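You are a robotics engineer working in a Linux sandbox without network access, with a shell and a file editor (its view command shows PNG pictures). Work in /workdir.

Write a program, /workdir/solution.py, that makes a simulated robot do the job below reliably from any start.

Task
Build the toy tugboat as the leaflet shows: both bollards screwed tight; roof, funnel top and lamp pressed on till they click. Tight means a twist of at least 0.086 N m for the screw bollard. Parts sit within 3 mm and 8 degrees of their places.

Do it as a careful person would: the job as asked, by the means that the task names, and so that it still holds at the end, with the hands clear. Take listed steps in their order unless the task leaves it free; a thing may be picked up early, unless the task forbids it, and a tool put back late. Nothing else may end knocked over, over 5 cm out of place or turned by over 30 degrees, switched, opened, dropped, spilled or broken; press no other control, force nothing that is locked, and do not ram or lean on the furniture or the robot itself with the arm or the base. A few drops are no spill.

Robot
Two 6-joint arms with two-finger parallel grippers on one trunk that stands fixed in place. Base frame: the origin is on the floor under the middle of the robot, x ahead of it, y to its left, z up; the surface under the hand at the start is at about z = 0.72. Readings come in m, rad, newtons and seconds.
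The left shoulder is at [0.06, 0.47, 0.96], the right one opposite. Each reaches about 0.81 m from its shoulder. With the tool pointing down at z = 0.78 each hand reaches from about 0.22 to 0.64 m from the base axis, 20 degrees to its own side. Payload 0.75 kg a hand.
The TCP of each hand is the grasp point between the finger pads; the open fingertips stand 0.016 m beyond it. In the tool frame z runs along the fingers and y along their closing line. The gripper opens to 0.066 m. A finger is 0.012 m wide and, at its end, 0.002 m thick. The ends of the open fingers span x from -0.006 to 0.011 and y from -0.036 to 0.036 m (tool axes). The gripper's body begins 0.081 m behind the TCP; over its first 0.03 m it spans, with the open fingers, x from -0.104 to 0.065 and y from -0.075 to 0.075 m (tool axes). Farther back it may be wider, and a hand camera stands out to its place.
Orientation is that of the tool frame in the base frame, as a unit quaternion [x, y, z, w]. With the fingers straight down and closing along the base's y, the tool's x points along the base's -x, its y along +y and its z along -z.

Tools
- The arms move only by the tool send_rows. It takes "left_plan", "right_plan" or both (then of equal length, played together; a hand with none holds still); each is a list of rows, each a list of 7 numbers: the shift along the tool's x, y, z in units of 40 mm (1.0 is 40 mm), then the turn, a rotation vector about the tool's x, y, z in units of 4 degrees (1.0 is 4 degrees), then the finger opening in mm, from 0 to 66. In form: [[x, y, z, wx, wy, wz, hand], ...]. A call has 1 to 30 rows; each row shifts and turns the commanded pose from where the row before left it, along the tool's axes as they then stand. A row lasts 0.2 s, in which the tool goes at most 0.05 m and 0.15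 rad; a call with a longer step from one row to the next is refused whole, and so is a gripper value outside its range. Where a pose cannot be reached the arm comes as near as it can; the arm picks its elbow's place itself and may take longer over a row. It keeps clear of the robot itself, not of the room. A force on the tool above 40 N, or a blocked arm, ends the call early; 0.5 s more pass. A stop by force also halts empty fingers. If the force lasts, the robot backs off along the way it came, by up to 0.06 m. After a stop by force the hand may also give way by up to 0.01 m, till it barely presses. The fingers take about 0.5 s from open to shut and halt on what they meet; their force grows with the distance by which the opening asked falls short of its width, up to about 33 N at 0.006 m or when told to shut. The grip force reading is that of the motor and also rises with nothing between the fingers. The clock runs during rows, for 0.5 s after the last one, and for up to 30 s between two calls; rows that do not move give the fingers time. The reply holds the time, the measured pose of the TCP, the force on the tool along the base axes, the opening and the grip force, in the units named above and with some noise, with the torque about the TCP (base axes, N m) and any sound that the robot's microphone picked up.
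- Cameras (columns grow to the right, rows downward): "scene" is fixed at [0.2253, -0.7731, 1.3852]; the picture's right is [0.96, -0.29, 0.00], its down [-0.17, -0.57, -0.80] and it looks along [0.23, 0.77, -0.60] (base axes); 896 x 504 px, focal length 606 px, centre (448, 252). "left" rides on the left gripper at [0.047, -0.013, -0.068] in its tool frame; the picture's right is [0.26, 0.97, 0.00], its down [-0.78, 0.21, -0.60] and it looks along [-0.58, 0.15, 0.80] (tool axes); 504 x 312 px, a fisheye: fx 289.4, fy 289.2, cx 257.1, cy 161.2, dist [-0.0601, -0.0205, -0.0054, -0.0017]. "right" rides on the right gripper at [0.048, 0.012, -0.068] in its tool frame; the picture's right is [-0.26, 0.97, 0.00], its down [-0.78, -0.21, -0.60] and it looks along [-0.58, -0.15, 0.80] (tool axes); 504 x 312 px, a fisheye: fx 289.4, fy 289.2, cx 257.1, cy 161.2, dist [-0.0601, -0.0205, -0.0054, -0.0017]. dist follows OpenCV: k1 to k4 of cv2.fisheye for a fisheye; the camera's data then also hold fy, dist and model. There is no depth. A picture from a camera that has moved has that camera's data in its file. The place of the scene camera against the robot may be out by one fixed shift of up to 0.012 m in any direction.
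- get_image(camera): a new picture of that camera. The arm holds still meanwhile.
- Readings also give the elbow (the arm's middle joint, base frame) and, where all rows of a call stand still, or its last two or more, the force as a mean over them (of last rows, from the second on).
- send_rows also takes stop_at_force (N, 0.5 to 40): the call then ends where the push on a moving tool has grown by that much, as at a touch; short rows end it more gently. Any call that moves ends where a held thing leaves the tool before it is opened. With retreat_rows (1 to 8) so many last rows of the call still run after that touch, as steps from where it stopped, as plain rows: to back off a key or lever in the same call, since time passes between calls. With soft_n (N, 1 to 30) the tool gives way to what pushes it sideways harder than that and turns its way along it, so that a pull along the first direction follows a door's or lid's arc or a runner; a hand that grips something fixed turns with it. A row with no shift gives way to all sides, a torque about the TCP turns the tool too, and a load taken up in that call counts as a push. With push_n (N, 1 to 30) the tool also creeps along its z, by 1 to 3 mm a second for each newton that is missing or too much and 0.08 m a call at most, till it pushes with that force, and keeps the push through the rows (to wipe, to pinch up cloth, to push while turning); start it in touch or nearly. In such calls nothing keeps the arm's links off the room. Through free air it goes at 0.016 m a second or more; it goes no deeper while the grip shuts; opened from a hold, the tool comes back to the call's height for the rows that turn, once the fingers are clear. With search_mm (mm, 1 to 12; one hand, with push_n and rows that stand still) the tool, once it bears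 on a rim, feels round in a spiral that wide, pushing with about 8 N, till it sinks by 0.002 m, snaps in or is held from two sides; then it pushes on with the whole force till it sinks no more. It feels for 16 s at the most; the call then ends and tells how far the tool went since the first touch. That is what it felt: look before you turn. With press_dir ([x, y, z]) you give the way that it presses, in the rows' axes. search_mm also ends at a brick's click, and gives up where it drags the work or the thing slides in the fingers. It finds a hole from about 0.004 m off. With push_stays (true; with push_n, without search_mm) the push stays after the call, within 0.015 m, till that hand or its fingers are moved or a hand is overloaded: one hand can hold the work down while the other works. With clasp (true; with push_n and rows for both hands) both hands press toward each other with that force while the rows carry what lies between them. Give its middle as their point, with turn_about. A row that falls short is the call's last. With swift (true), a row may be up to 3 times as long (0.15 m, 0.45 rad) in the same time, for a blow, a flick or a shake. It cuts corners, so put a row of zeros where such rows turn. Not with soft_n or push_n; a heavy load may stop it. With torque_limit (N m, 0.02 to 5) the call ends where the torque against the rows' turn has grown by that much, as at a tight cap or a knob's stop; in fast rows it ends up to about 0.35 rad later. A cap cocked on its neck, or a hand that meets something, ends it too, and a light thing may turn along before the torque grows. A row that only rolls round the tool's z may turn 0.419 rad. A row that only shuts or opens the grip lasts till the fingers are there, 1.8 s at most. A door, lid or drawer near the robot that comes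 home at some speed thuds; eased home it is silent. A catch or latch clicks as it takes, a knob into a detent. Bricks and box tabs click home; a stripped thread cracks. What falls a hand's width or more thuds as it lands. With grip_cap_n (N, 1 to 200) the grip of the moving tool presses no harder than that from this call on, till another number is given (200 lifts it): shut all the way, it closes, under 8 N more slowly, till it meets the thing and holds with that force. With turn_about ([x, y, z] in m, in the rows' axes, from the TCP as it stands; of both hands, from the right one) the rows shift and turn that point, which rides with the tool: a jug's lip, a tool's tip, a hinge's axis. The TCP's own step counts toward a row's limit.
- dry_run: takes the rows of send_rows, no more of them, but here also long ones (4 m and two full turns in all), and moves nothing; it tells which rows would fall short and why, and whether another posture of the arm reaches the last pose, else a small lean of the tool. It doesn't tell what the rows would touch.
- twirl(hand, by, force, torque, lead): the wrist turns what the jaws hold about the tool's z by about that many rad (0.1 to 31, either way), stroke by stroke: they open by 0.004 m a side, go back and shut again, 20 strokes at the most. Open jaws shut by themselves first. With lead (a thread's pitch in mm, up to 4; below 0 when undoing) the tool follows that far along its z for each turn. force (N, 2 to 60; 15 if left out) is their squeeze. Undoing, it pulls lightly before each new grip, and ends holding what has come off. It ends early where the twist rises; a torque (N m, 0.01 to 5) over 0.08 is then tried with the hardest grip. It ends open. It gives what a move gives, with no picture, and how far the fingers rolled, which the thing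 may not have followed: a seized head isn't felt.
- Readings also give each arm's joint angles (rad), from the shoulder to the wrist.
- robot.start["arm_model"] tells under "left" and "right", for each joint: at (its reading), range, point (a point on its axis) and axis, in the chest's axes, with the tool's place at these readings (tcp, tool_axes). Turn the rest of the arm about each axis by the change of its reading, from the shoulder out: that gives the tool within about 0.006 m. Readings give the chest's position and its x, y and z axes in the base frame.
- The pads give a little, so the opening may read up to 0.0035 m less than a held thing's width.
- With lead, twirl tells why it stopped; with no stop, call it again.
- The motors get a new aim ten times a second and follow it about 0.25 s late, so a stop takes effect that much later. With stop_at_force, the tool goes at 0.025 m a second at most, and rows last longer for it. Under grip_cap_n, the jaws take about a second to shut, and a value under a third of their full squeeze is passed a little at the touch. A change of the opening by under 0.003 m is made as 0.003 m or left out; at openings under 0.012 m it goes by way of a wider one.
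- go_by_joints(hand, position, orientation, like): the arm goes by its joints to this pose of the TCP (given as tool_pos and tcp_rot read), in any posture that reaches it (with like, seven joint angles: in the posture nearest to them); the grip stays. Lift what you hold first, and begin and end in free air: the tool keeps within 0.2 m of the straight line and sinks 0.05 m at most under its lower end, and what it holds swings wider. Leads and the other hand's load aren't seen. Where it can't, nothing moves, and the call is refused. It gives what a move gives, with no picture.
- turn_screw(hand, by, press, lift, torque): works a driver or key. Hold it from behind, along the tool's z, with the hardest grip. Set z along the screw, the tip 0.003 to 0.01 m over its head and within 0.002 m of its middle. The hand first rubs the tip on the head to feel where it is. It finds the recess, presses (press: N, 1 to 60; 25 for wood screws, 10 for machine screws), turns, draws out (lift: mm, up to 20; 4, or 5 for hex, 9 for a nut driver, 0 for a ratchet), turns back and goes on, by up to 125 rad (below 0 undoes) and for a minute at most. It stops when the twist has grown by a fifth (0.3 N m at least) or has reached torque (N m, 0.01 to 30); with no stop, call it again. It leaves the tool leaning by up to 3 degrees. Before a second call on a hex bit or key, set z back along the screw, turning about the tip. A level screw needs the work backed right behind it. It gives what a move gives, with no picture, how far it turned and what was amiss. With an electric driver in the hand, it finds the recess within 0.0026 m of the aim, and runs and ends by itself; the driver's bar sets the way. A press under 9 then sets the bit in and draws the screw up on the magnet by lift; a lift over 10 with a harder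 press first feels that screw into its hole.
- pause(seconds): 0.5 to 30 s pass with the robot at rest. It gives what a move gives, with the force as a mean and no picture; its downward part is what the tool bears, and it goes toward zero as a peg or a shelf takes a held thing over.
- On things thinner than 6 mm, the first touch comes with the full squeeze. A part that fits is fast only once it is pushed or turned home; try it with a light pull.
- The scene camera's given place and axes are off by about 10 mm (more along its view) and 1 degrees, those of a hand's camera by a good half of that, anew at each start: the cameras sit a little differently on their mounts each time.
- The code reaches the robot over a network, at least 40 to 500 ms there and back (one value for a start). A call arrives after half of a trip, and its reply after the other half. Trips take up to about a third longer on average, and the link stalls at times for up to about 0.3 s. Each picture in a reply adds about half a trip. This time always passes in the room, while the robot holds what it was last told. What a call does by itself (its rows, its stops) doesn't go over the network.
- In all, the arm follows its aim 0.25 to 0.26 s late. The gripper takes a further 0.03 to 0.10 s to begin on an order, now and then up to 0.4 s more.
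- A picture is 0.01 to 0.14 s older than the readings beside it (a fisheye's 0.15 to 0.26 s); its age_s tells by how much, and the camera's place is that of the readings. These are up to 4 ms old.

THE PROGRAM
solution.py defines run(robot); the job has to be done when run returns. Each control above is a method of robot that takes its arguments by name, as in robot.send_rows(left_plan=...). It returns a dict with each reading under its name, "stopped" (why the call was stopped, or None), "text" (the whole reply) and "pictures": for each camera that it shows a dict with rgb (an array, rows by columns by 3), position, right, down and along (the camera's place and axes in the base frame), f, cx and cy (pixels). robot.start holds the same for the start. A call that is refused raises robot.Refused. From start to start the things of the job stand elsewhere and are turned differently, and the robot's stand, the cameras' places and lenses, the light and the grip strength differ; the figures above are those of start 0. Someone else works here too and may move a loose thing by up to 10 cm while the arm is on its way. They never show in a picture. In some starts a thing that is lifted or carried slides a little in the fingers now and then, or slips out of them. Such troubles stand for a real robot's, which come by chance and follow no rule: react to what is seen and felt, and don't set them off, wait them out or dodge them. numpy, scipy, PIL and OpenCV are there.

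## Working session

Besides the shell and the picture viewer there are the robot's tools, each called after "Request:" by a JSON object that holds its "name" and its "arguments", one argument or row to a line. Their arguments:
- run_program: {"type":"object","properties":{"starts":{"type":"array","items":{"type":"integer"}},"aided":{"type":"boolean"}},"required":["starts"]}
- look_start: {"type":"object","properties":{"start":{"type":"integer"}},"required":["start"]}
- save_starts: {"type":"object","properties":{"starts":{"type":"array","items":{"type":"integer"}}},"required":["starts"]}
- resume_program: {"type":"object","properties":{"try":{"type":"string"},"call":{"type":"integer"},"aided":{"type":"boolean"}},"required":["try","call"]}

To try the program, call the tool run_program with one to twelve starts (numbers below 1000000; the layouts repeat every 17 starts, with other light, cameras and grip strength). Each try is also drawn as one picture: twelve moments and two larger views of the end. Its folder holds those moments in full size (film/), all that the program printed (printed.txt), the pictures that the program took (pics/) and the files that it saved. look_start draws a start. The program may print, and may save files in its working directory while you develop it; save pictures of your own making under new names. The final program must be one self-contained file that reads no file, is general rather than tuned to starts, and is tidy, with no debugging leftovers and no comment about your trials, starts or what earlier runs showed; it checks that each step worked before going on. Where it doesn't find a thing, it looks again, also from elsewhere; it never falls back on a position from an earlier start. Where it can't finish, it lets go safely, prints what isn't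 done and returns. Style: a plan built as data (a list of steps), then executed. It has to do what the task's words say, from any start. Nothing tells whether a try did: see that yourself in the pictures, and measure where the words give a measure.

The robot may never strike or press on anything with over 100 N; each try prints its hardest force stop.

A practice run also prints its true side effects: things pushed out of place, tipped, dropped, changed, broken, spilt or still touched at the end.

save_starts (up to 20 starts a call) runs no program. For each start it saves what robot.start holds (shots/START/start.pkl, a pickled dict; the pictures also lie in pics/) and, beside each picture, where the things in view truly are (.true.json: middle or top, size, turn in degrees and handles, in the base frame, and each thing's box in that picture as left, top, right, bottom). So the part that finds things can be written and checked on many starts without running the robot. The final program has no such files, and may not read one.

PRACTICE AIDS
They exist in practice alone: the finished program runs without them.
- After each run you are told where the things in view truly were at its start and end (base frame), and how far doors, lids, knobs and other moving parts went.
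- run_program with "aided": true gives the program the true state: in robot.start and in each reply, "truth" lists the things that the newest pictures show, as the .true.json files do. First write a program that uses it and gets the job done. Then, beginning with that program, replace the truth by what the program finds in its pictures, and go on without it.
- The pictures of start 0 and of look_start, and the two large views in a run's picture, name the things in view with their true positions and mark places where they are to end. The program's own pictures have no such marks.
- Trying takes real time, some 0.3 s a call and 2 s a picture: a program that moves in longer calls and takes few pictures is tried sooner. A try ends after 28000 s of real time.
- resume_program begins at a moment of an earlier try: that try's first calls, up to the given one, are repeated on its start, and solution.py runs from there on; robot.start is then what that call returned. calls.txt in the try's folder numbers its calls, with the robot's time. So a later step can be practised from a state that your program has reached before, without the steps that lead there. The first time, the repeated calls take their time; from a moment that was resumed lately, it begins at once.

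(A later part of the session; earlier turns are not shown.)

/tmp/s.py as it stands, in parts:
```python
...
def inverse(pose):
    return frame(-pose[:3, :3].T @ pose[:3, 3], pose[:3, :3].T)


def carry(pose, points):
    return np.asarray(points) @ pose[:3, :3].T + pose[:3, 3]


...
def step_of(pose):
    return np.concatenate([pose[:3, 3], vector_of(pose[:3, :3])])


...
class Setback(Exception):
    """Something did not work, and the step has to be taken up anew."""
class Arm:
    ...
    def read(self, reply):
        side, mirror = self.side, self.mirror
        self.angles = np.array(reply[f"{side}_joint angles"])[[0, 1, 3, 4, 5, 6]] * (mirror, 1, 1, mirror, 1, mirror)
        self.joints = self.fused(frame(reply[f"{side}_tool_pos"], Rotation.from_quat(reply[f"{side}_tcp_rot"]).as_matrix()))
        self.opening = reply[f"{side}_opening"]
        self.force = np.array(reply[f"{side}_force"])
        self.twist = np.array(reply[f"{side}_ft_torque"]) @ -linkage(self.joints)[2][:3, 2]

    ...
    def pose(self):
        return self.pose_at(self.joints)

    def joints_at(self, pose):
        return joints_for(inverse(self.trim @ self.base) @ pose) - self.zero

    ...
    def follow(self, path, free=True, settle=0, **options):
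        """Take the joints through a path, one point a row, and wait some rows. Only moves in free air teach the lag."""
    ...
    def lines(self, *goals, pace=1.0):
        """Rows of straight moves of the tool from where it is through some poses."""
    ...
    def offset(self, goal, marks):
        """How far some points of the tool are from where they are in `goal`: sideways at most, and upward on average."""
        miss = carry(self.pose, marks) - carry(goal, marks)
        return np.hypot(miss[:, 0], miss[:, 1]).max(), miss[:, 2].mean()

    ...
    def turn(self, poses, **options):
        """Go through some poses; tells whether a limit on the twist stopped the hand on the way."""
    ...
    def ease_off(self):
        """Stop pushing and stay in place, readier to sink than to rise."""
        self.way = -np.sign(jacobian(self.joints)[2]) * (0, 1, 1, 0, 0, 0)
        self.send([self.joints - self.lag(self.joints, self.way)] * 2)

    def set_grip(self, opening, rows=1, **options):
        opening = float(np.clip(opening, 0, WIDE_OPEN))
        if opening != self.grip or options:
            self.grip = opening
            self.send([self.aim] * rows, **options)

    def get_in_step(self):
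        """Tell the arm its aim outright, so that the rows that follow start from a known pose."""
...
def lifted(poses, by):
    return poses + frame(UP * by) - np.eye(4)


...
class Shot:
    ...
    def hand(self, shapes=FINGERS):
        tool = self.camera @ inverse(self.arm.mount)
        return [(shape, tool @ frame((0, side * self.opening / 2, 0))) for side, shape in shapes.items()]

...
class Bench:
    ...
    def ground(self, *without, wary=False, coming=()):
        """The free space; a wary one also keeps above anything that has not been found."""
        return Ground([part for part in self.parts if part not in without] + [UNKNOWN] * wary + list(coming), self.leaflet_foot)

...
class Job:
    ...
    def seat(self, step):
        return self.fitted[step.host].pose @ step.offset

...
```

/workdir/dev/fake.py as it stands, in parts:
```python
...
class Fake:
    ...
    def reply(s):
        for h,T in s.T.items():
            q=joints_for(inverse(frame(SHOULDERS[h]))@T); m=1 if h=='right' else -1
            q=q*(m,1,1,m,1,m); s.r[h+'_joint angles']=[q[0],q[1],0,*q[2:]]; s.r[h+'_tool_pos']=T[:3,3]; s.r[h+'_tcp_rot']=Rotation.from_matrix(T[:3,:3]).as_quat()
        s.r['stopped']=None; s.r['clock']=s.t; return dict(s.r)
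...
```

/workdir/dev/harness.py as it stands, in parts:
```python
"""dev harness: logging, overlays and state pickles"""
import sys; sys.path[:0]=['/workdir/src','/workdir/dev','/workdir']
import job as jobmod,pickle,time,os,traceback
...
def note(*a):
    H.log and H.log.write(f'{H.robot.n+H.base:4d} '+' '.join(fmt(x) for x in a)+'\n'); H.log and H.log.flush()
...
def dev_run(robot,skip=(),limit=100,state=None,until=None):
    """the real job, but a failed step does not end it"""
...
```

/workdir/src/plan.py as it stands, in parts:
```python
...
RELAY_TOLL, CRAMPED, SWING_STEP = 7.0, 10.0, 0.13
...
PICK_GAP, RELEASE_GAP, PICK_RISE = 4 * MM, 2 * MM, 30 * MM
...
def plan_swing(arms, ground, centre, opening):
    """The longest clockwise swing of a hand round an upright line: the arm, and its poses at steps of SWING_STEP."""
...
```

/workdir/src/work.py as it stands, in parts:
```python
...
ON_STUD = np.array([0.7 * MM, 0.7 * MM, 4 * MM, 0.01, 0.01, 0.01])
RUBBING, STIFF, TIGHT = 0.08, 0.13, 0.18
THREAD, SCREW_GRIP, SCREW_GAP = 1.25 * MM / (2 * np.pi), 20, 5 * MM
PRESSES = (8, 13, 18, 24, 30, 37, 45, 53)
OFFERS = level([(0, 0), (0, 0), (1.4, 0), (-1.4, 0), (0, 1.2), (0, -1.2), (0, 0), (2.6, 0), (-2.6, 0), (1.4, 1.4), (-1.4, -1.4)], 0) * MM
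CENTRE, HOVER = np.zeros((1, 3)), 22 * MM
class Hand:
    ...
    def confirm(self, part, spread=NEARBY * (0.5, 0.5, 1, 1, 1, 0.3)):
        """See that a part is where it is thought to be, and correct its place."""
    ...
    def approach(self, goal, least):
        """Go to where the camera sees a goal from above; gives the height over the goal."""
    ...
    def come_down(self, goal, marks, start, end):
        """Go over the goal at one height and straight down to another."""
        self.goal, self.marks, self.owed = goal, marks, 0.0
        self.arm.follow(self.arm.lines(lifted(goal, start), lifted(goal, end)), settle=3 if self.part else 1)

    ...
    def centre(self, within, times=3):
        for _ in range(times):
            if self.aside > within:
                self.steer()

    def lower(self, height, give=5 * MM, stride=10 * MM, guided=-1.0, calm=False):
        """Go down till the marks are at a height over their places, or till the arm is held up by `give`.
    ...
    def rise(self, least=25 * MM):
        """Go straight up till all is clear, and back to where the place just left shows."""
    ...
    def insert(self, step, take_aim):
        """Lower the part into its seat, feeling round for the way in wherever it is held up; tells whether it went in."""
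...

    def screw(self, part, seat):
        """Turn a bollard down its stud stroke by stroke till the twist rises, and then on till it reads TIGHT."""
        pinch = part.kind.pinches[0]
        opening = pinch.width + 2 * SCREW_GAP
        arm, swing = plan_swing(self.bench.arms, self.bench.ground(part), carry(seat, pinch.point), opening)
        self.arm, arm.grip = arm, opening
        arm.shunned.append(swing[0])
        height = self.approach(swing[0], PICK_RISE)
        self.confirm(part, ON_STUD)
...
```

```bash
cd /workdir; cat src/job.py src/steps.py src/head.txt; grep -n "def plan_swing" -A32 src/plan.py; ls runs | tail -20
```

```text
from work import *
# ---------------------------------------------------------------- the job

TRIES = 7


class Job:
    """Works through the plan, and keeps count of the parts that are fitted."""

    def __init__(self, robot):
        self.link = Link(robot)
        self.bench = Bench(self.link)
        self.hand, self.fitted, self.caught, self.astray = Hand(self.bench), {}, set(), []

    @property
    def undone(self):
        return [step for step in STEPS if self.fitted.get(step.name) not in self.bench.parts]

    def seat(self, step):
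        return self.fitted[step.host].pose @ step.offset

    def persist(self, name, action, *arguments):
        """Do something, and after a setback get clear and take it up anew."""
        for count in range(TRIES):
            try:
                if count:
                    self.hand.recover()
                return action(*arguments)
            except Setback as trouble:
                note('!! setback', name, str(trouble))  #DEV
                print(f"{name}: {trouble}")
        raise Setback(f"{name} keeps going wrong")

    def survey(self):
        self.bench.survey()
        self.fitted["hull"] = self.bench.hull

    def shift(self, part, move, coming=()):
        """Make a planned move, but push a part that is too hemmed in for it; tells whether the part is now in the hand."""
        bench, hand, stroke = self.bench, self.hand, None
        if pick_toll(bench, part, bench.ground(part)) > CRAMPED:
            stroke = plan_push(bench, part, push_ends(bench, part, coming))
        if not (stroke or coming or np.isfinite(move.toll)) and bench.haunts(part):
            stroke = plan_push(bench, part, stirs(bench, part))
        if stroke:
            note(part.kind.name, 'push', stroke.arm.side, np.degrees(np.pi - lean(stroke.tool)), stroke.tip / MM, stroke.shift / MM, 'toll', stroke.toll, 'at', (carry(stroke.tool, stroke.tip) - part.middle) / MM)  #DEV
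            hand.push(part, stroke)
        elif np.isfinite(move.toll):
            note(part.kind.name, move.arm.side, 'tilt', np.degrees(np.arctan2(-(part.pose @ move.tool)[2, 0], -(part.pose @ move.tool)[2, 2])), 'toll', move.toll, 'relay' * (move.relay is not None))  #DEV
            hand.take(move)
            if move.relay is not None:
                hand.set_down(move.relay)
        elif not coming:
            bench.lose(part)
            bench.ghosts.append(part)
            raise Setback(f"there is no way to grip the {part.kind.name}")
        return hand.part is part

    def clear_the_way(self):
        """Move the parts that would be hard to reach by the time they are needed."""
        bench, built = self.bench, {"hull": self.bench.hull}
        for index, step in enumerate(STEPS):
            seat, coming = built[step.host].pose @ step.offset, list(built.values())
            used = [part for part in bench.parts if not part.fitted and all(part.kind is not later.kind for later in STEPS[index:])]
            for _ in range(9):
                bench.seek()
                tolls = {part: pick_toll(bench, part, bench.ground(part, *used, coming=coming)) for part in bench.loose(step.kind)}
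                for part in [part for part, toll in tolls.items() if toll > 6][:2]:
                    if tolls[part] > min(pick_toll(bench, part, bench.ground(part)) + 4, CRAMPED):
                        self.shift(part, plan_move(bench, part, seat, step.depth + HOVER + 4 * MM, coming), coming)
                        break
                else:
                    break
            built[step.name] = Part(step.kind, seat)

    def fetch(self, step):
        """Get a part for a step into the hand, in a grip that suits its seat."""
        bench = self.bench
        for _ in range(8):
            bench.seek(everywhere=not bench.loose(step.kind))
            moves = [plan_move(bench, part, self.seat(step), step.depth + HOVER + 4 * MM) for part in bench.loose(step.kind)]
            if not moves:
                raise Setback(f"no {step.kind.name} is to be seen")
            move = min(moves, key=lambda move: move.toll)
            if self.shift(move.part, move):
                return move.part
        raise Setback(f"the {step.kind.name} cannot be gripped the right way")

    def sits(self, part, step, fastened=False):
        """Look whether a part is in its seat, and turn it back if it has only swivelled.

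        One that has yet to be screwed down may be on its way there."""
        above = step.rests * (step.fasten == "screw" and not fastened)
        for turns_left in range(4, -1, -1):
            if self.hand.sits(part, lambda: self.seat(step), above or min(step.depth, 5 * MM), above):
                return True
            seat = self.seat(step)
            in_seat = part in self.bench.parts and np.linalg.norm((part.pose - seat)[:3, 3]) < 3 * MM
            if not (turns_left and part.kind.swivels and in_seat and part.misfit(seat)[2] > 0.06):
                return False
            self.hand.turn_back(part, seat)

    def in_place(self, step):
        """The part that an earlier attempt has left in the seat or let fall into it, if there is one.

        One that has clicked or caught its thread is not pulled at again, as the boat would come with it."""
        bench, seat = self.bench, self.seat(step)
        if step.kind in bench.missing and any(np.linalg.norm((lead - seat[:3, 3])[:2]) < 0.04 for lead in bench.leads):
            bench.add(Part(step.kind, seat))
        for part in bench.loose(step.kind):
            if min(part.misfit(seat)[0], np.hypot(*(part.pose - seat)[:2, 3])) < 4 * MM:
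                self.hand.face(part)
                if self.sits(part, step) and step.fasten != "press" or step in self.caught and part in bench.parts:
                    return part
        self.caught.discard(step)

    def carry_out(self, step):
        note('STEP', step.name)  #DEV
        hand, part = self.hand, self.in_place(step)
        if not part:
            part = self.fetch(step)
            went_in = hand.put(step, lambda: self.seat(step), self.fitted[step.host])
            if step.fasten == "press" and went_in:
                self.caught.add(step)
            hand.let_go()
            if not self.sits(part, step):
                raise Setback(f"the {step.kind.name} does not sit in its place")
            if step.fasten == "press" and not went_in:
                raise Setback(f"the {step.kind.name} did not click")
        if step.fasten == "screw":
            self.caught.add(step)
            hand.screw(part, self.seat(step))
            if not self.sits(part, step, True):
                raise Setback("the bollard is not right down")
        part.pose, part.fitted, self.fitted[step.name] = self.seat(step), True, part

    def inspect(self):
        """Look the boat over from both sides; a part that has left its place counts as lost."""
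        bench, hand, shots = self.bench, self.hand, []
        for hand.arm in bench.arms:
            ground, eyes = bench.ground(), []
            for _ in range(2):
                joints = viewpoint(hand.arm, ground, bench.hull.pose[:3, 3] + (0, 0.02, 0.09), 0.25, eyes, 0.8)
                if joints is not None:
                    bench.travel(hand.arm, joints, ground)
                    shots.append(hand.look())
                    eyes.append(shots[-1].camera[:3, 3])
        note('inspect', *shots)  #DEV
        self.astray = []
        for step in STEPS:
            part = self.fitted[step.name]
            seat = part.pose
            worth, count = merit(shots, bench.parts, part, SEATED)
            note('  ', step.name, worth, count, np.array(part.misfit(seat)) / (MM, MM, np.pi / 180))  #DEV
            if count > 40 and (worth < LIKELY or (np.array(part.misfit(seat)) > (3 * MM, 3 * MM, 0.09)).any()):
                hand.face(part)
                if not self.sits(part, step, True):
                    self.astray.append(step)
            part.pose = self.seat(step)

    def build(self):
        self.persist("survey", self.survey)
        self.persist("clearing the way", self.clear_the_way)
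        for _ in range(2):
            for step in self.undone:
                self.persist(step.name, self.carry_out, step)
            self.persist("inspection", self.inspect)
            if not self.undone:
                break

    def wind_up(self):
        self.hand.recover()
        for arm in self.bench.arms:
            self.bench.park(arm)


def run(robot):
    job = Job(robot)
    for action in (job.build, lambda: job.persist("winding up", job.wind_up)):
        try:
            action()
        except Setback as trouble:
            print(f"Giving up: {trouble}.")
    faults = [step.name for step in STEPS if step in job.undone + job.astray]
    print(f"Not done: {', '.join(faults)}." if faults else "The tugboat is built.")
from plan import *
# ---------------------------------------------------------------- the plan

class Step:
    """A part to be fitted: on which part and where, how deep it goes in, and which of its points have to meet."""

    def __init__(self, name, kind, host, at, depth, fasten=None, marks=((0, 0, 0),), yaw=0.0, rests=0.0, wobbly=False):
        self.name, self.kind, self.host, self.fasten, self.rests, self.wobbly = name, kind, host, fasten, rests * MM, wobbly
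        self.offset, self.depth, self.marks = frame(np.array(at) * MM, rot_z(yaw)), depth * MM, np.array(marks) * MM


def corners(length, width):
    return level(oblong(length, width), 0)


STEPS = [
    Step("aft ballast weight", WEIGHT, "hull", (POCKETS[0], 0, FLOOR), 4.4, marks=corners(14, 14)),
    Step("fore ballast weight", WEIGHT, "hull", (POCKETS[1], 0, FLOOR), 4.4, marks=corners(14, 14)),
    Step("deck", DECK_PLATE, "hull", (-0.75, 0, RIM + 0.3), 20.2, marks=[(x, 0, 0) for x in HOLES]),
    Step("aft bollard", BOLLARD, "hull", (STUDS[0], 0, 49.7), 14.2, "screw", rests=7.2),
    Step("fore bollard", BOLLARD, "hull", (STUDS[1], 0, 49.7), 14.2, "screw", rests=7.2),
    Step("port barrel", BARREL, "deck", (*CUP, DECK), 6.4),
    Step("starboard barrel", BARREL, "deck", (CUP[0], -CUP[1], DECK), 6.4),
    Step("port life ring", LIFE_RING, "deck", (*PEG, DECK), 11.1),
    Step("starboard life ring", LIFE_RING, "deck", (PEG[0], -PEG[1], DECK), 11.1),
    Step("cabin", CABIN_BOX, "deck", (0.15, 0, DECK), 12.6, marks=corners(45, 23)),
    Step("lower red funnel ring", RED_RING, "cabin", (POST, 0, 36.3), 50.5),
    Step("white funnel ring", WHITE_RING, "cabin", (POST, 0, 50.3), 36.5),
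    Step("upper red funnel ring", RED_RING, "cabin", (POST, 0, 64.3), 22.5),
    Step("funnel top", FUNNEL_TOP, "cabin", (POST, 0, 78.5), 8.3, "press", rests=1.5),
    Step("wheelhouse", WHEELHOUSE, "cabin", (26.95, 0, 36.3), 6.2, marks=corners(16, 19)),
    Step("roof", ROOF_PLATE, "wheelhouse", (0, 0, 31.6), 3.8, "press", corners(18, 21), rests=1.4),
    Step("mast", MAST, "roof", (0, 0, 11.1), 11.2),
    Step("pennant", PENNANT, "mast", (0, 0, 26), 40.7, yaw=np.pi),
    Step("lamp", LAMP, "mast", (0, 0, 58.2), 8.5, "press", rests=1.7, wobbly=True),
    Step("paddle wheel", WHEEL, "hull", FORK, 27.0, marks=[(0, y, 0) for y in (-27, 27)]),
]
"""Builds the toy tugboat.

The hands' cameras survey the table: models of the parts are fitted to the pictures, which also calibrates the arms.
Then the list STEPS is worked through. Each part is gripped, lowered into its seat, screwed or pressed if that is asked,
and looked at in its place. A step that goes wrong is taken up anew from a fresh look.
"""
261:def plan_swing(arms, ground, centre, opening):
262-    """The longest clockwise swing of a hand round an upright line: the arm, and its poses at steps of SWING_STEP."""
263-    swings = []
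264-    for arm, tilt in ((arm, tilt) for arm in arms for tilt in np.radians(range(-20, 56, 5))):
265-        yaws = arm.bearing(centre) + np.arange(np.pi, -np.pi, -SWING_STEP)
266-        poses = np.array([frame(centre, tool_turn(yaw, tilt)) @ frame(-PAD) for yaw in yaws])
267-        tolls = np.maximum(strain(arm, poses), strain(arm, lifted(poses, PICK_RISE)))
268-        free = np.flatnonzero(tolls < 6)
269-        free = free[(ground.room(poses[free], paired(FINGER_POINTS, opening)) > 3) & (ground.room(poses[free], palm_points(arm, opening)) > 4)]
270-        for good in (free[tolls[free] < limit] for limit in (1.5, 2.5, 4, 6)):
271-            for run in np.split(good, np.flatnonzero(np.diff(good) > 1) + 1):
272-                spare = max(len(run) - int(np.pi / SWING_STEP), 0) // 2
273-                run = run[spare:len(run) - spare]
274-                if len(run) > 6:
275-                    swings.append((len(run) * (1 - 1.2 * abs(tilt)) - 3 * tolls[run].max(), arm, poses[run]))
276-    if not swings:
277-        raise Setback("no hand can swing round the bollard")
278-    return max(swings, key=lambda swing: swing[0])[1:]
035_start101
035_start102
035_start103
035_start104
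035_start105
035_start106
035_start107
035_start108
035_start109
037_start107
041_start104
041_start107
041_start305
041_start308
041_start309
041_start319
041_start322
041_start327
041_start344
041_start359
```

```bash
cd /workdir; for s in 107 104; do echo == $s; awk '/STEP aft bollard/,/STEP port barrel/' runs/041_start$s/log.txt | grep "screw\|stroke\|!!\|sits\|STEP" | cut -c1-170; done
```

```text
== 107
 244 STEP aft bollard
 271   sits? [113.7 114.7 115.4] 0.41 7.22 0.25 None/boat/[0.2 2.1 -0.1] o0271
 276   screw right 18 10.00 [-0.4 -0.2 7.0 0.3 -0.2 119.9] to go 35.32
 280     stroke 17 to go 33.11 False 0.06 [1.4 -0.8] 24.30 [-5.5 -6.5 1.5]  None
 286     stroke 17 to go 30.90 False 0.03 [0.9 -0.2] 24.30 [-5.9 -5.9 3.0]  None
 292     stroke 17 to go 28.69 False 0.03 [0.2 -0.2] 24.60 [-4.8 -6.4 2.4]  None
 298     stroke 17 to go 26.48 False 0.05 [1.2 -0.2] 24.60 [-3.8 -5.2 1.6]  None
 304     stroke 17 to go 24.27 False 0.03 [1.4 -0.3] 24.30 [-1.7 -2.1 1.0]  None
 310     stroke 2 to go 24.01 True -0.07 [3.4 -0.0] 22.80 [-4.0 -3.7 -1.5]  None
 317     stroke 3 to go 23.62 False 0.16 [0.6 0.3] 23.40 [4.5 3.8 0.1] TEST None
 323     stroke 3 to go 23.23 False 0.08 [0.5 0.1] 23.40 [3.5 5.7 -3.2] TEST None
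 329     stroke 2 to go 22.97 True -0.05 [2.5 0.4] 23.10 [-4.1 -2.1 -1.9]  None
 336     stroke 3 to go 22.58 False 0.13 [1.4 -0.1] 23.40 [5.2 4.9 -1.6] TEST None
 343     stroke 3 to go 22.19 False 0.16 [0.5 0.2] 23.40 [6.8 6.7 -1.8] TEST None
 350     stroke 3 to go 21.80 False 0.24 [0.6 0.1] 23.10 [6.0 6.0 -2.2] TEST None
 355   sits? [117.7 117.2 117.8] 0.50 4.15 0.63 None/boat/[-0.8 -0.4 0.3] o0355
 359   sits? [121.8 120.7 121.0] 0.42 4.35 0.47 None/boat/[-0.9 -0.9 0.1] o0359
 359 !! setback aft bollard the bollard is not right down
 360 STEP aft bollard
 363   sits? [116.3 116.5 116.5] 1.24 3.80 0.05 None/boat/[-1.0 -1.1 0.0] o0363
 366   screw right 19 10.00 [-0.6 0.3 4.4 0.1 0.3 0.1] to go 21.93
 370     stroke 18 to go 19.59 False 0.08 [1.7 -0.6] 24.30 [-3.3 -5.1 2.9]  None
 376     stroke 18 to go 17.25 False 0.02 [0.4 -0.6] 24.60 [-3.2 -3.5 0.5]  None
 383     stroke 18 to go 14.91 False 0.06 [1.3 -0.5] 24.30 [-5.7 -5.9 1.7]  None
 389     stroke 18 to go 12.57 False 0.03 [0.8 -0.5] 24.60 [-2.7 -4.6 1.0]  None
 395     stroke 18 to go 10.23 False 0.05 [1.0 -0.4] 24.00 [-3.6 -4.7 1.9]  None
 402     stroke 7 to go 9.32 True -0.07 [1.4 0.3] 24.60 [-1.2 -2.2 -1.8]  None
 409     stroke 3 to go 8.93 False 0.06 [1.3 0.1] 24.30 [4.1 3.9 -0.7] TEST None
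 416     stroke 18 to go 6.59 False 0.11 [0.7 -0.0] 24.00 [-2.6 -4.3 2.3]  None
 423     stroke 18 to go 4.25 False 0.02 [1.0 0.2] 24.60 [-2.3 -3.3 1.0]  None
 431     stroke 15 to go 2.30 True 0.01 [0.8 0.2] 24.00 [1.9 2.4 5.2]  None
 438     stroke 3 to go 1.91 False -0.00 [0.7 0.6] 24.30 [3.4 5.3 -3.2] TEST None
 445     stroke 18 to go -0.43 False 0.03 [1.5 0.5] 24.60 [-2.9 -2.8 0.8]  None
 452     stroke 14 to go -2.25 True -0.12 [0.8 -0.3] 24.30 [-0.7 -1.0 1.3]  None
 459     stroke 3 to go -2.64 False 0.22 [0.9 0.5] 24.30 [4.4 5.0 -0.6] TEST None
 464   sits? [110.1 108.7 111.0] 0.27 -0.06 0.41 None/boat/[-1.8 -1.3 0.2] o0464
 464 STEP fore bollard
 516   sits? [113.8 113.1 111.9] 1.18 5.88 0.40 None/boat/[-1.8 -0.3 -0.0] o0516
 519   screw right 25 0.00 [0.6 0.3 6.2 0.4 0.2 0.0] to go 31.33
 524     stroke 24 to go 28.21 False 0.02 [0.5 -0.1] 24.60 [2.6 1.0 -3.3]  None
 530     stroke 24 to go 25.09 False 0.07 [0.6 0.3] 24.60 [1.8 1.2 0.7]  None
 536     stroke 24 to go 21.97 False 0.06 [0.1 0.4] 24.60 [2.9 1.8 0.2]  None
 542     stroke 24 to go 18.85 False 0.04 [0.6 0.4] 24.60 [3.7 2.5 -0.2]  None
 548     stroke 24 to go 15.73 False 0.03 [0.4 1.1] 24.60 [2.1 2.0 0.1]  None
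 554     stroke 24 to go 12.61 False 0.10 [0.7 0.2] 24.60 [1.5 1.3 0.8]  None
 560     stroke 24 to go 9.49 False 0.10 [0.9 0.1] 24.90 [1.5 2.0 -0.9]  None
 566     stroke 24 to go 6.37 False 0.07 [0.9 0.5] 24.90 [1.8 0.7 -0.9]  None
 572     stroke 24 to go 3.25 False 0.05 [1.2 0.1] 24.90 [1.5 2.2 -0.3]  None
 578     stroke 24 to go 0.13 False 0.04 [0.4 0.2] 24.90 [3.2 1.4 -0.4]  None
 584     stroke 24 to go -2.99 False 0.04 [0.5 0.7] 24.60 [2.0 1.8 -1.4]  None
 590     stroke 24 to go -6.11 False -0.01 [0.1 -0.3] 24.60 [2.0 2.1 0.1]  None
 596     stroke 4 to go -6.63 True -0.21 [0.6 0.2] 24.30 [-1.0 -0.2 1.8]  None
 602     stroke 3 to go -7.02 False 0.18 [1.4 0.7] 24.90 [0.1 -1.6 1.0] TEST None
 607   sits? [114.1 110.8 114.1] 0.76 -0.88 0.80 None/boat/[-1.5 0.3 -0.4] o0607
 607 STEP port barrel
== 104
 153 STEP aft bollard
 177   sits? [116.1 117.4 115.9] 0.18 7.28 0.49 None/boat/[0.6 -0.3 0.5] o0177
 180   screw left 25 0.00 [-0.3 -0.1 7.2 0.4 0.2 0.0] to go 36.30
 185     stroke 24 to go 33.18 False 0.04 [0.4 1.3] 24.60 [3.3 -1.9 -1.3]  None
 191     stroke 24 to go 30.06 False 0.08 [1.0 1.1] 24.60 [2.5 -1.5 -1.0]  None
 197     stroke 24 to go 26.94 False 0.05 [0.7 1.4] 24.60 [1.6 -1.8 0.0]  None
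 204     stroke 24 to go 23.82 False 0.06 [1.1 0.7] 24.80 [2.4 -2.0 0.5]  None
 210     stroke 24 to go 20.70 False 0.08 [0.2 0.2] 24.80 [3.4 -3.2 0.2]  None
 216     stroke 24 to go 17.58 False 0.09 [2.3 1.1] 24.60 [4.3 -2.4 0.1]  None
 222     stroke 24 to go 14.46 False 0.03 [1.9 1.3] 24.60 [3.3 -1.3 0.8]  None
 228     stroke 24 to go 11.34 False 0.06 [1.7 1.3] 24.40 [2.8 -1.8 -0.7]  None
 234     stroke 24 to go 8.22 False 0.04 [2.1 1.3] 24.40 [3.2 -2.0 0.0]  None
 240     stroke 24 to go 5.10 False 0.05 [3.2 1.3] 24.40 [4.5 -0.7 0.5]  None
 246     stroke 24 to go 1.98 False 0.00 [3.0 2.1] 24.40 [3.0 -0.8 -0.2]  None
 252     stroke 24 to go -1.14 False 0.02 [3.1 1.0] 24.40 [2.4 1.3 -0.2]  None
 258     stroke 4 to go -1.66 True -0.16 [1.2 1.2] 24.40 [-0.7 1.2 -0.9]  None
 264     stroke 3 to go -2.05 False 0.14 [1.2 0.7] 24.80 [-3.0 1.6 2.0] TEST None
 270     stroke 3 to go -2.44 False 0.17 [1.3 0.7] 24.80 [-4.8 3.6 2.9] TEST None
 276     stroke 3 to go -2.83 False 0.16 [0.5 0.8] 24.60 [-3.9 2.9 3.2] TEST None
 282     stroke 3 to go -3.22 False 0.24 [3.7 1.4] 24.10 [-6.7 0.9 4.6] TEST None
 287   sits? [112.0 112.2 111.4] 0.26 0.33 0.27 None/boat/[-0.7 1.3 0.0] o0287
 287 STEP fore bollard
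 313   sits? [136.7 136.6 136.6] 0.68 6.02 0.94 None/boat/[0.7 2.4 0.5] o0313
 318   screw right 25 0.00 [-1.2 0.5 5.6 -0.5 0.8 0.0] to go 28.37
 324     stroke 24 to go 25.25 False 0.06 [0.6 -0.6] 24.80 [4.6 3.5 0.0]  None
 330     stroke 24 to go 22.13 False 0.02 [0.8 3.8] 24.60 [4.2 2.7 0.1]  None
 335 !! setback fore bollard the fingers did not close on the bollard
 338 STEP fore bollard
 342   sits? [117.7 118.0 118.9] 2.80 4.31 0.21 None/boat/[0.9 2.3 0.8] o0342
 345   sits? [119.7 120.0 119.7] 1.25 5.59 0.60 None/boat/[1.1 2.2 0.5] o0345
 348   screw right 25 0.00 [-1.3 -0.2 4.7 -0.3 -0.4 0.0] to go 23.41
 354     stroke 24 to go 20.29 False 0.07 [0.3 -0.5] 24.10 [4.9 4.9 -1.4]  None
 360     stroke 24 to go 17.17 False -0.01 [1.3 -0.2] 24.40 [-0.3 0.7 -3.8]  None
 366     stroke 24 to go 14.05 False 0.05 [2.0 1.9] 24.40 [1.6 1.1 -3.1]  None
 372     stroke 24 to go 10.93 False 0.06 [1.9 1.2] 24.40 [2.4 2.0 -0.9]  None
 378     stroke 24 to go 7.81 False 0.05 [2.3 0.8] 24.40 [3.6 3.5 0.6]  None
 385     stroke 24 to go 4.69 False 0.03 [2.5 0.3] 24.40 [3.4 2.3 -0.4]  None
 392     stroke 24 to go 1.57 False 0.04 [2.6 -0.6] 24.40 [2.8 0.9 -1.9]  None
 397 !! setback fore bollard the fingers did not close on the bollard
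 400 STEP fore bollard
 404   sits? [111.4 99.9 111.5] 2.21 0.04 0.36 None/boat/[1.3 2.5 0.8] o0404
 407   sits? [109.9 106.1 109.6] 0.97 1.37 0.65 None/boat/[1.9 2.4 0.7] o0407
 410   screw right 24 0.00 [-0.5 0.3 0.9 0.1 -0.5 0.0] to go 4.42
 415     stroke 23 to go 1.43 False 0.05 [2.0 -0.5] 24.40 [3.2 3.1 -2.5]  None
 420 !! setback fore bollard the fingers did not close on the bollard
 423 STEP fore bollard
 427   sits? [113.7 86.2 112.8] 2.04 -0.28 0.12 None/boat/[2.1 2.3 0.8] o0427
 430   sits? [109.8 111.2 110.0] 1.14 1.15 0.17 None/boat/[2.2 2.1 1.1] o0430
 433   screw right 21 0.00 [-0.9 -0.8 0.2 0.1 -0.1 -0.0] to go 0.91
 439     stroke 20 to go -1.69 False 0.04 [1.2 -1.2] 24.40 [6.1 6.3 0.6]  None
 445     stroke 20 to go -4.29 False 0.06 [1.7 0.6] 24.40 [2.9 1.3 -0.9]  None
 451     stroke 12 to go -5.85 True -0.21 [1.9 -0.0] 24.40 [-2.7 -4.1 1.2]  None
 457     stroke 3 to go -6.24 False 0.16 [2.7 1.0] 24.10 [5.8 6.4 -2.7] TEST None
 464     stroke 3 to go -6.63 False 0.14 [1.1 -0.7] 24.40 [-1.1 0.7 -3.9] TEST None
 471     stroke 3 to go -7.02 False 0.09 [2.1 0.3] 24.10 [1.4 1.9 2.7] TEST None
 477     stroke 3 to go -7.41 False 0.13 [2.6 -0.2] 23.90 [2.0 1.8 -0.2] TEST None
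 484     stroke 3 to go -7.80 False 0.11 [1.7 0.1] 24.40 [0.0 0.3 -0.4] TEST None
 492     stroke 3 to go -8.19 False 0.07 [2.4 -0.3] 23.90 [5.0 4.1 5.0] TEST None
 499     stroke 1 to go -8.32 True -0.26 [2.6 -0.2] 23.70 [-3.8 -3.8 -0.7]  None
 505     stroke 3 to go -8.71 False 0.10 [1.8 0.2] 24.10 [5.9 6.4 -2.9] TEST None
 512     stroke 3 to go -9.10 False 0.37 [1.2 0.3] 24.10 [5.0 7.2 5.3] TEST None
 517   sits? [104.3 102.4 108.0] 0.94 -0.85 0.33 None/boat/[2.4 0.3 -0.1] o0517
 517 STEP port barrel
```

```bash
cd /workdir; for s in 309 305 ; do echo == $s; awk '/STEP aft bollard/,/STEP port barrel/' runs/041_start$s/log.txt | grep "screw\|stroke\|!!\|sits\|STEP" | cut -c1-170; done; grep -n "BOLLARD" -B1 -A4 src/parts.py | head -60; grep -n "^PAD\|SWING_STEP =" src/*.py; grep -n "SWING_STEP" src/plan.py | head -3
```

```text
== 309
 155 STEP aft bollard
 179   sits? [114.0 110.6 112.0] 0.38 6.25 0.85 None/boat/[1.6 1.8 0.4] o0179
 182   screw left 24 0.00 [-0.7 0.1 6.7 0.8 -0.4 0.0] to go 33.62
 188     stroke 23 to go 30.63 False 0.00 [0.9 -0.2] 24.10 [1.0 -1.6 -4.3]  None
 194     stroke 23 to go 27.64 False 0.05 [1.6 -0.4] 24.50 [5.1 -3.8 -0.6]  None
 201     stroke 23 to go 24.65 False -0.01 [2.7 0.5] 24.80 [4.4 -2.7 -1.1]  None
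 207     stroke 23 to go 21.66 False 0.02 [3.9 1.2] 24.10 [2.9 -0.6 0.0]  None
 214     stroke 23 to go 18.67 False 0.05 [4.1 2.3] 24.50 [5.5 -2.0 0.0]  None
 220     stroke 23 to go 15.68 False 0.07 [4.8 1.5] 24.80 [5.0 -2.1 1.0]  None
 227     stroke 23 to go 12.69 False 0.04 [3.9 1.1] 24.10 [3.7 -2.8 -1.1]  None
 233     stroke 23 to go 9.70 False 0.02 [4.9 0.7] 24.50 [3.6 -2.1 -0.4]  None
 239     stroke 23 to go 6.71 False 0.01 [3.1 1.2] 24.80 [4.4 -2.0 -0.3]  None
 245     stroke 23 to go 3.72 False 0.02 [3.3 0.9] 24.50 [3.8 -2.5 0.3]  None
 251     stroke 23 to go 0.73 False 0.05 [3.3 1.2] 24.50 [6.3 -3.9 -0.1]  None
 257     stroke 23 to go -2.26 False 0.01 [3.2 0.9] 24.80 [4.3 -2.6 -0.4]  None
 263     stroke 17 to go -4.47 True -0.21 [1.9 1.9] 24.10 [2.6 -0.3 0.2]  None
 269     stroke 3 to go -4.86 False 0.25 [1.2 1.5] 24.50 [-4.5 3.3 2.8] TEST None
 274   sits? [116.6 116.1 116.4] 0.26 -0.27 0.75 None/boat/[0.6 1.6 0.2] o0274
 274 STEP fore bollard
 278 !! setback fore bollard the bollard is not where it was
 279 STEP fore bollard
 315   sits? [49.8 105.8 106.2] 0.29 7.14 0.02 None/boat/[1.4 2.0 0.4] o0315
 320   screw right 21 10.00 [0.1 -0.1 6.6 -0.1 0.1 14.9] to go 32.96
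 325     stroke 20 to go 30.36 False 0.02 [0.4 -0.2] 24.80 [-5.1 -4.5 1.6]  None
 331     stroke 20 to go 27.76 False 0.04 [0.8 -0.9] 24.80 [-6.1 -4.9 1.3]  None
 337     stroke 20 to go 25.16 False 0.03 [0.8 -0.7] 24.80 [-3.5 -4.5 0.5]  None
 343     stroke 20 to go 22.56 False 0.06 [0.6 -0.2] 24.50 [-4.0 -4.5 1.1]  None
 349     stroke 20 to go 19.96 False 0.01 [1.3 -0.3] 24.50 [-4.4 -3.7 1.2]  None
 356     stroke 20 to go 17.36 False -0.00 [1.2 -0.7] 24.10 [-5.1 -6.0 2.0]  None
 362     stroke 20 to go 14.76 False 0.01 [1.2 -0.3] 24.10 [-5.5 -5.6 1.4]  None
 368     stroke 9 to go 13.59 True -0.06 [0.9 0.5] 24.10 [0.9 0.5 -3.0]  None
 376     stroke 3 to go 13.20 False 0.09 [2.6 -0.1] 24.10 [2.0 1.3 -0.8] TEST None
 383     stroke 9 to go 12.03 True -0.02 [2.1 0.5] 23.80 [0.7 0.1 2.2]  None
 390     stroke 3 to go 11.64 False 0.07 [1.3 -0.2] 24.10 [3.0 0.5 -0.1] TEST None
 397     stroke 9 to go 10.47 True -0.08 [1.4 0.0] 24.10 [-0.2 0.9 2.1]  None
 404     stroke 3 to go 10.08 False 0.08 [1.2 -0.1] 24.10 [5.5 3.2 -1.9] TEST None
 411     stroke 1 to go 9.95 True -0.02 [1.6 0.3] 24.10 [-5.0 -4.2 -1.6]  None
 417     stroke 3 to go 9.56 False 0.04 [1.4 -0.3] 24.10 [6.8 4.0 -2.3] TEST None
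 425     stroke 8 to go 8.52 True -0.01 [4.0 0.1] 24.10 [-3.6 -3.2 -1.9]  None
 433     stroke 3 to go 8.13 False 0.07 [2.4 0.3] 23.80 [4.4 1.6 -0.5] TEST None
 440     stroke 2 to go 7.87 True -0.02 [2.8 -0.1] 24.50 [-5.1 -4.2 -2.2]  None
 448     stroke 3 to go 7.48 False 0.09 [2.2 0.4] 24.10 [5.5 3.4 -0.6] TEST None
 455     stroke 0 to go 7.48 True -0.00 [1.5 0.1] 24.10 [-5.1 -5.0 -0.8]  None
 461     stroke 3 to go 7.09 False 0.02 [0.7 -0.1] 24.10 [5.0 4.1 -2.2] TEST None
 469     stroke 3 to go 6.70 True -0.03 [3.3 0.3] 24.10 [-4.0 -3.3 -0.9]  None
 476     stroke 3 to go 6.31 False -0.00 [0.5 -0.1] 24.50 [5.2 4.7 -1.6] TEST None
 483     stroke 4 to go 5.79 True -0.03 [2.8 -0.1] 24.10 [-5.6 -4.0 -1.4]  None
 491     stroke 3 to go 5.40 False 0.06 [3.5 0.3] 24.10 [1.6 -0.7 0.2] TEST None
 497     stroke 13 to go 3.71 True -0.02 [1.7 -0.2] 24.10 [1.1 0.5 4.8]  None
 505     stroke 3 to go 3.32 False 0.09 [1.7 0.5] 23.80 [1.6 0.5 1.6] TEST None
 512     stroke 1 to go 3.19 True -0.05 [1.2 0.6] 24.10 [-5.2 -3.5 -3.0]  None
 516 !! setback fore bollard the bollard did not come tight
 518 STEP fore bollard
 522   sits? [111.9 106.8 112.5] 2.27 0.27 0.42 None/boat/[2.0 2.2 1.0] o0522
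 525   sits? [110.8 110.4 110.0] 1.11 1.30 0.42 None/boat/[2.2 2.0 1.0] o0525
 528   screw right 18 10.00 [-0.9 -0.9 0.8 -0.2 -0.2 -0.0] to go 4.10
 536     stroke 17 to go 1.89 False 0.07 [1.5 1.5] 24.10 [-3.6 -4.0 1.7]  None
 542     stroke 17 to go -0.32 False 0.04 [0.2 -0.3] 24.50 [-5.2 -5.4 0.7]  None
 548     stroke 17 to go -2.53 False 0.05 [1.1 -0.3] 24.80 [-7.3 -6.8 2.1]  None
 554     stroke 13 to go -4.22 True -0.16 [1.0 -0.7] 24.50 [2.1 1.8 3.9]  None
 560     stroke 3 to go -4.61 False 0.19 [1.3 0.0] 24.80 [5.5 4.5 -2.3] TEST None
 565   sits? [112.5 110.3 112.5] 0.89 -0.43 0.14 None/boat/[1.9 1.9 1.0] o0565
 565 STEP port barrel
== 305
 218 STEP aft bollard
 242   sits? [106.9 107.2 106.0] 0.30 6.62 0.23 None/boat/[0.4 0.4 -0.6] o0242
 245   screw left 25 0.00 [-0.5 -0.2 6.7 -0.0 0.2 -0.0] to go 33.90
 251     stroke 24 to go 30.78 False 0.02 [1.1 0.4] 24.20 [2.8 -2.5 -1.7]  None
 257     stroke 24 to go 27.66 False 0.08 [2.2 1.4] 24.20 [3.6 -1.6 -0.2]  None
 263     stroke 24 to go 24.54 False 0.01 [2.4 0.8] 24.20 [3.3 -2.2 0.4]  None
 269     stroke 24 to go 21.42 False 0.04 [2.5 1.3] 24.20 [4.1 -1.7 0.2]  None
 275     stroke 24 to go 18.30 False -0.00 [1.4 1.5] 24.40 [3.4 -1.9 -0.4]  None
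 281     stroke 24 to go 15.18 False 0.04 [2.9 1.2] 24.40 [2.1 0.3 -0.9]  None
 287     stroke 24 to go 12.06 False 0.03 [3.0 0.3] 24.40 [4.7 -2.4 -0.6]  None
 293     stroke 24 to go 8.94 False 0.04 [2.6 0.6] 24.70 [3.6 -1.3 -0.2]  None
 299     stroke 24 to go 5.82 False 0.04 [2.7 1.1] 24.70 [4.3 -2.4 -0.1]  None
 305     stroke 24 to go 2.70 False 0.03 [2.4 -0.1] 24.70 [2.2 -1.6 0.1]  None
 311     stroke 24 to go -0.42 False 0.04 [2.8 0.7] 24.70 [3.7 -2.9 -0.8]  None
 317     stroke 24 to go -3.54 False 0.01 [2.3 0.4] 24.70 [3.5 -1.8 0.7]  None
 323     stroke 3 to go -3.93 True -0.15 [1.3 0.8] 24.70 [0.1 0.4 0.0]  None
 329     stroke 3 to go -4.32 False 0.25 [1.1 0.9] 24.40 [-3.9 2.3 0.4] TEST None
 334   sits? [107.4 107.2 106.6] 0.47 -0.44 0.41 None/boat/[-0.3 1.2 -0.4] o0334
 334 STEP fore bollard
 361   sits? [43.3 113.4 114.7] 0.46 6.62 0.15 None/boat/[0.0 0.7 0.1] o0361
 366   screw right 25 5.00 [0.4 -0.1 6.7 0.1 0.0 29.2] to go 33.86
 371     stroke 24 to go 30.74 False 0.03 [0.5 2.2] 24.40 [-3.9 -3.7 0.4]  None
 378     stroke 24 to go 27.62 False 0.11 [1.1 -0.2] 24.40 [-5.9 -4.9 -1.3]  None
 384     stroke 24 to go 24.50 False 0.05 [1.5 1.8] 24.20 [-6.1 -4.9 0.6]  None
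 392     stroke 24 to go 21.38 False 0.01 [0.5 -0.9] 24.40 [-5.3 -4.7 -0.4]  None
 399     stroke 24 to go 18.26 False 0.04 [0.8 -0.2] 24.20 [-4.6 -5.3 0.0]  None
 406     stroke 24 to go 15.14 False 0.04 [0.6 -0.8] 24.20 [-4.4 -5.3 0.2]  None
 412     stroke 24 to go 12.02 False 0.02 [3.3 -0.3] 24.20 [-5.1 -5.7 -1.0]  None
 418     stroke 24 to go 8.90 False 0.04 [1.7 0.0] 24.40 [-4.5 -5.4 -1.8]  None
 426     stroke 24 to go 5.78 False 0.01 [1.5 -0.5] 24.20 [-5.9 -4.3 0.3]  None
 432     stroke 24 to go 2.66 False 0.03 [3.8 -0.4] 24.20 [-5.8 -7.9 -0.4]  None
 440     stroke 24 to go -0.46 False 0.03 [2.1 0.1] 24.20 [-6.0 -5.0 -1.1]  None
 447     stroke 24 to go -3.58 False 0.14 [1.8 -0.4] 24.40 [-5.2 -5.3 -1.0]  None
 453     stroke 3 to go -3.97 False 0.25 [1.6 1.1] 24.70 [5.8 6.1 0.5] TEST None
 458   sits? [115.3 111.0 115.2] 0.64 -0.44 0.35 None/boat/[0.8 1.9 0.4] o0458
 458 STEP port barrel
185-              [Pinch((0, 0, 13.5), 27.7)], [ON_SIDE], True)
186:BOLLARD = Kind("bollard", Shape().turned([(8.5, 0), (8.5, 7.45), (12.57, 7.45), (12.57, 17.8), (8.6, 19), (2, 20)], "black"),
187-               ROUND, [Pinch((0, 0, 12.8), 25.1)], [ON_SIDE, OVER, rot_y(1.07)])
188-BARREL = Kind("barrel", Shape().turned([(9.7, z) for z in (0, 7.3, 9.9, 17.6, 20.2, 27.5)],
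189-                                       ["brown", "hoop", "brown", "hoop", "brown"]),
190-              ROUND, [Pinch((0, 0, 17), 19.4)], [ON_SIDE], True)
--
213-KIT = [CABIN_BOX, WHEEL, WHEELHOUSE, ROOF_PLATE, WEIGHT, WEIGHT, FUNNEL_TOP, RED_RING, RED_RING, WHITE_RING, LIFE_RING,
214:       LIFE_RING, BARREL, BARREL, BOLLARD, BOLLARD, MAST, PENNANT, LAMP]
src/parts.py:7:PAD = np.array([3.6, 0.0, 12.9]) * MM
src/plan.py:6:RELAY_TOLL, CRAMPED, SWING_STEP = 7.0, 10.0, 0.13
6:RELAY_TOLL, CRAMPED, SWING_STEP = 7.0, 10.0, 0.13
262:    """The longest clockwise swing of a hand round an upright line: the arm, and its poses at steps of SWING_STEP."""
265:        yaws = arm.bearing(centre) + np.arange(np.pi, -np.pi, -SWING_STEP)
```

```bash
cd /workdir; cp -r src src_bak_041; cat dev/sub.py; cat > /tmp/e1.py <<'EOF'
import sys; sys.path.insert(0,'/workdir/dev')
from sub import *
s=open('/workdir/src/work.py').read()
i=s.index('    def screw(self, part, seat):')
new='''    def stroke(self, poses, width, squeeze, **options):
        """Grip a knob and turn it through some poses; gives the pose that was reached, the twist there and whether it stopped the hand.

        The twist counts only while the fingers are at the knob's height, where they rub on nothing else."""
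        arm, self.goal, self.owed = self.arm, poses[0], 0.0
        first = self.height  #DEV
        if self.height < -3.5 * MM:
            arm.follow(arm.lines(lifted(self.goal, 3 * MM)), free=False, settle=1)
        self.lower(1.5 * MM)
        self.centre(2 * MM, 2)
        second = self.height  #DEV
        arm.set_grip(0, grip_cap_n=squeeze)
        if abs(arm.opening - width) > 2.5 * MM:
            raise Setback("the fingers did not close on the bollard")
        third = self.height  #DEV
        if not KNOB_LOW < self.height < KNOB_HIGH:
            note('    !stroke amiss', first / MM, second / MM, third / MM)  #DEV
            return 0, 0.0, False
        stopped = arm.turn(lifted(poses[1:], min(self.height, 0)), **options)
        at = np.linalg.norm(poses[:, :3, :3] - arm.pose[:3, :3], axis=(1, 2)).argmin()
        note('    stroke', at, stopped, arm.twist, 'H', np.array([first, second, third, self.height]) / MM, arm.offset(poses[at], self.marks)[0] / MM, arm.opening / MM, arm.force, 'TEST' * (len(poses) == 4), str(arm.link.reply.get('heard')))  #DEV
        return at, arm.twist * (self.height > KNOB_LOW - MM), stopped

    def screw(self, part, seat):
        """Turn a bollard down its stud stroke by stroke till the twist rises, and then on till it reads TIGHT."""
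        pinch = part.kind.pinches[0]
        opening = pinch.width + 2 * SCREW_GAP
        arm, swing = plan_swing(self.bench.arms, self.bench.ground(part), carry(seat, pinch.point), opening)
        self.arm, arm.grip = arm, opening
        arm.shunned.append(swing[0])
        height = self.approach(swing[0], PICK_RISE)
        self.confirm(part, ON_STUD)
        to_go, stiff, squeeze = max(part.pose[2, 3] - seat[2, 3], 0) / THREAD, False, SCREW_GRIP
        note('  screw', arm.side, len(swing), np.degrees(np.arccos(-swing[0][2, 2])), step_of(inverse(seat) @ part.pose), 'to go', to_go)  #DEV
        swing[:, :2, 3] += part.pose[:2, 3] - seat[:2, 3]
        self.come_down(swing[0], PAD[None], height, to_go * THREAD + 15 * MM)
        self.centre(1.5 * MM)
        for _ in range(int((to_go + 5 * np.pi) / (len(swing) - 1) / SWING_STEP) + 18):
            poses = lifted(swing[:4] if stiff else swing, max(to_go - 1, 0) * THREAD)
            at, twist, stopped = self.stroke(poses, pinch.width, squeeze, **{} if stiff else {"torque_limit": STIFF})
            to_go -= at * SWING_STEP
            note('      stroke: to go', to_go)  #DEV
            arm.ease_off()
            arm.set_grip(opening)
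            arm.get_in_step()
            part.pose = lifted(seat, max(to_go, 0) * THREAD)
            if stiff and twist > TIGHT:
                arm.shunned.pop()
                return self.rise()
            if stiff and twist > STIFF:
                squeeze = min(squeeze + 3, SCREW_GRIP + 9)
            if at or stopped:
                stiff = stopped or twist > (RUBBING if stiff and to_go < 0 else STIFF)
            arm.follow(arm.joints_at(poses[list(range(at, -1, -1)) + [0]]), free=False)
        raise Setback("the bollard did not come tight")
'''
s=s[:i]+new
s=s.replace("THREAD, SCREW_GRIP, SCREW_GAP = 1.25 * MM / (2 * np.pi), 20, 5 * MM\n","THREAD, SCREW_GRIP, SCREW_GAP = 1.25 * MM / (2 * np.pi), 20, 5 * MM\nKNOB_LOW, KNOB_HIGH = -5.5 * MM, 4.5 * MM\n")
open('/workdir/src/work.py','w').write(s)
EOF
python3 /tmp/e1.py; cat > solution.py <<'EOF'
import sys; sys.path[:0]=['/workdir/dev']
from harness import *
def run(robot): dev_run(robot, limit=70, until='fore bollard')
EOF
python3 -c "
import sys; sys.path[:0]=['/workdir/dev']
import harness"; grep -n "class Stroke\|stroke" src/plan.py | head
```

```text
def sub(f,a,b):
    s=open('/workdir/src/'+f).read(); assert s.count(a)==1,(f,a[:80],s.count(a)); open('/workdir/src/'+f,'w').write(s.replace(a,b))
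def between(f,a,b,new):
    """replace from the start of a up to the start of b"""
    s=open('/workdir/src/'+f).read(); assert s.count(a)==1,(f,a,s.count(a)); i=s.index(a); j=s.index(b,i+1) if b else len(s); open('/workdir/src/'+f,'w').write(s[:i]+new+s[j:])
199:class Stroke:
245:    """The first of the strokes that take a part to the best of some ends, or None."""
249:            length, strokes = np.linalg.norm(shift), []
253:                strokes.append(Stroke(bench.arms, ground, there, shift * (stop - start), depth, best[0] - end_toll - extra - 0.5))
254:                if strokes[-1].arm is None:
257:                best = end_toll + extra + max(stroke.toll for stroke in strokes), strokes[0]
```

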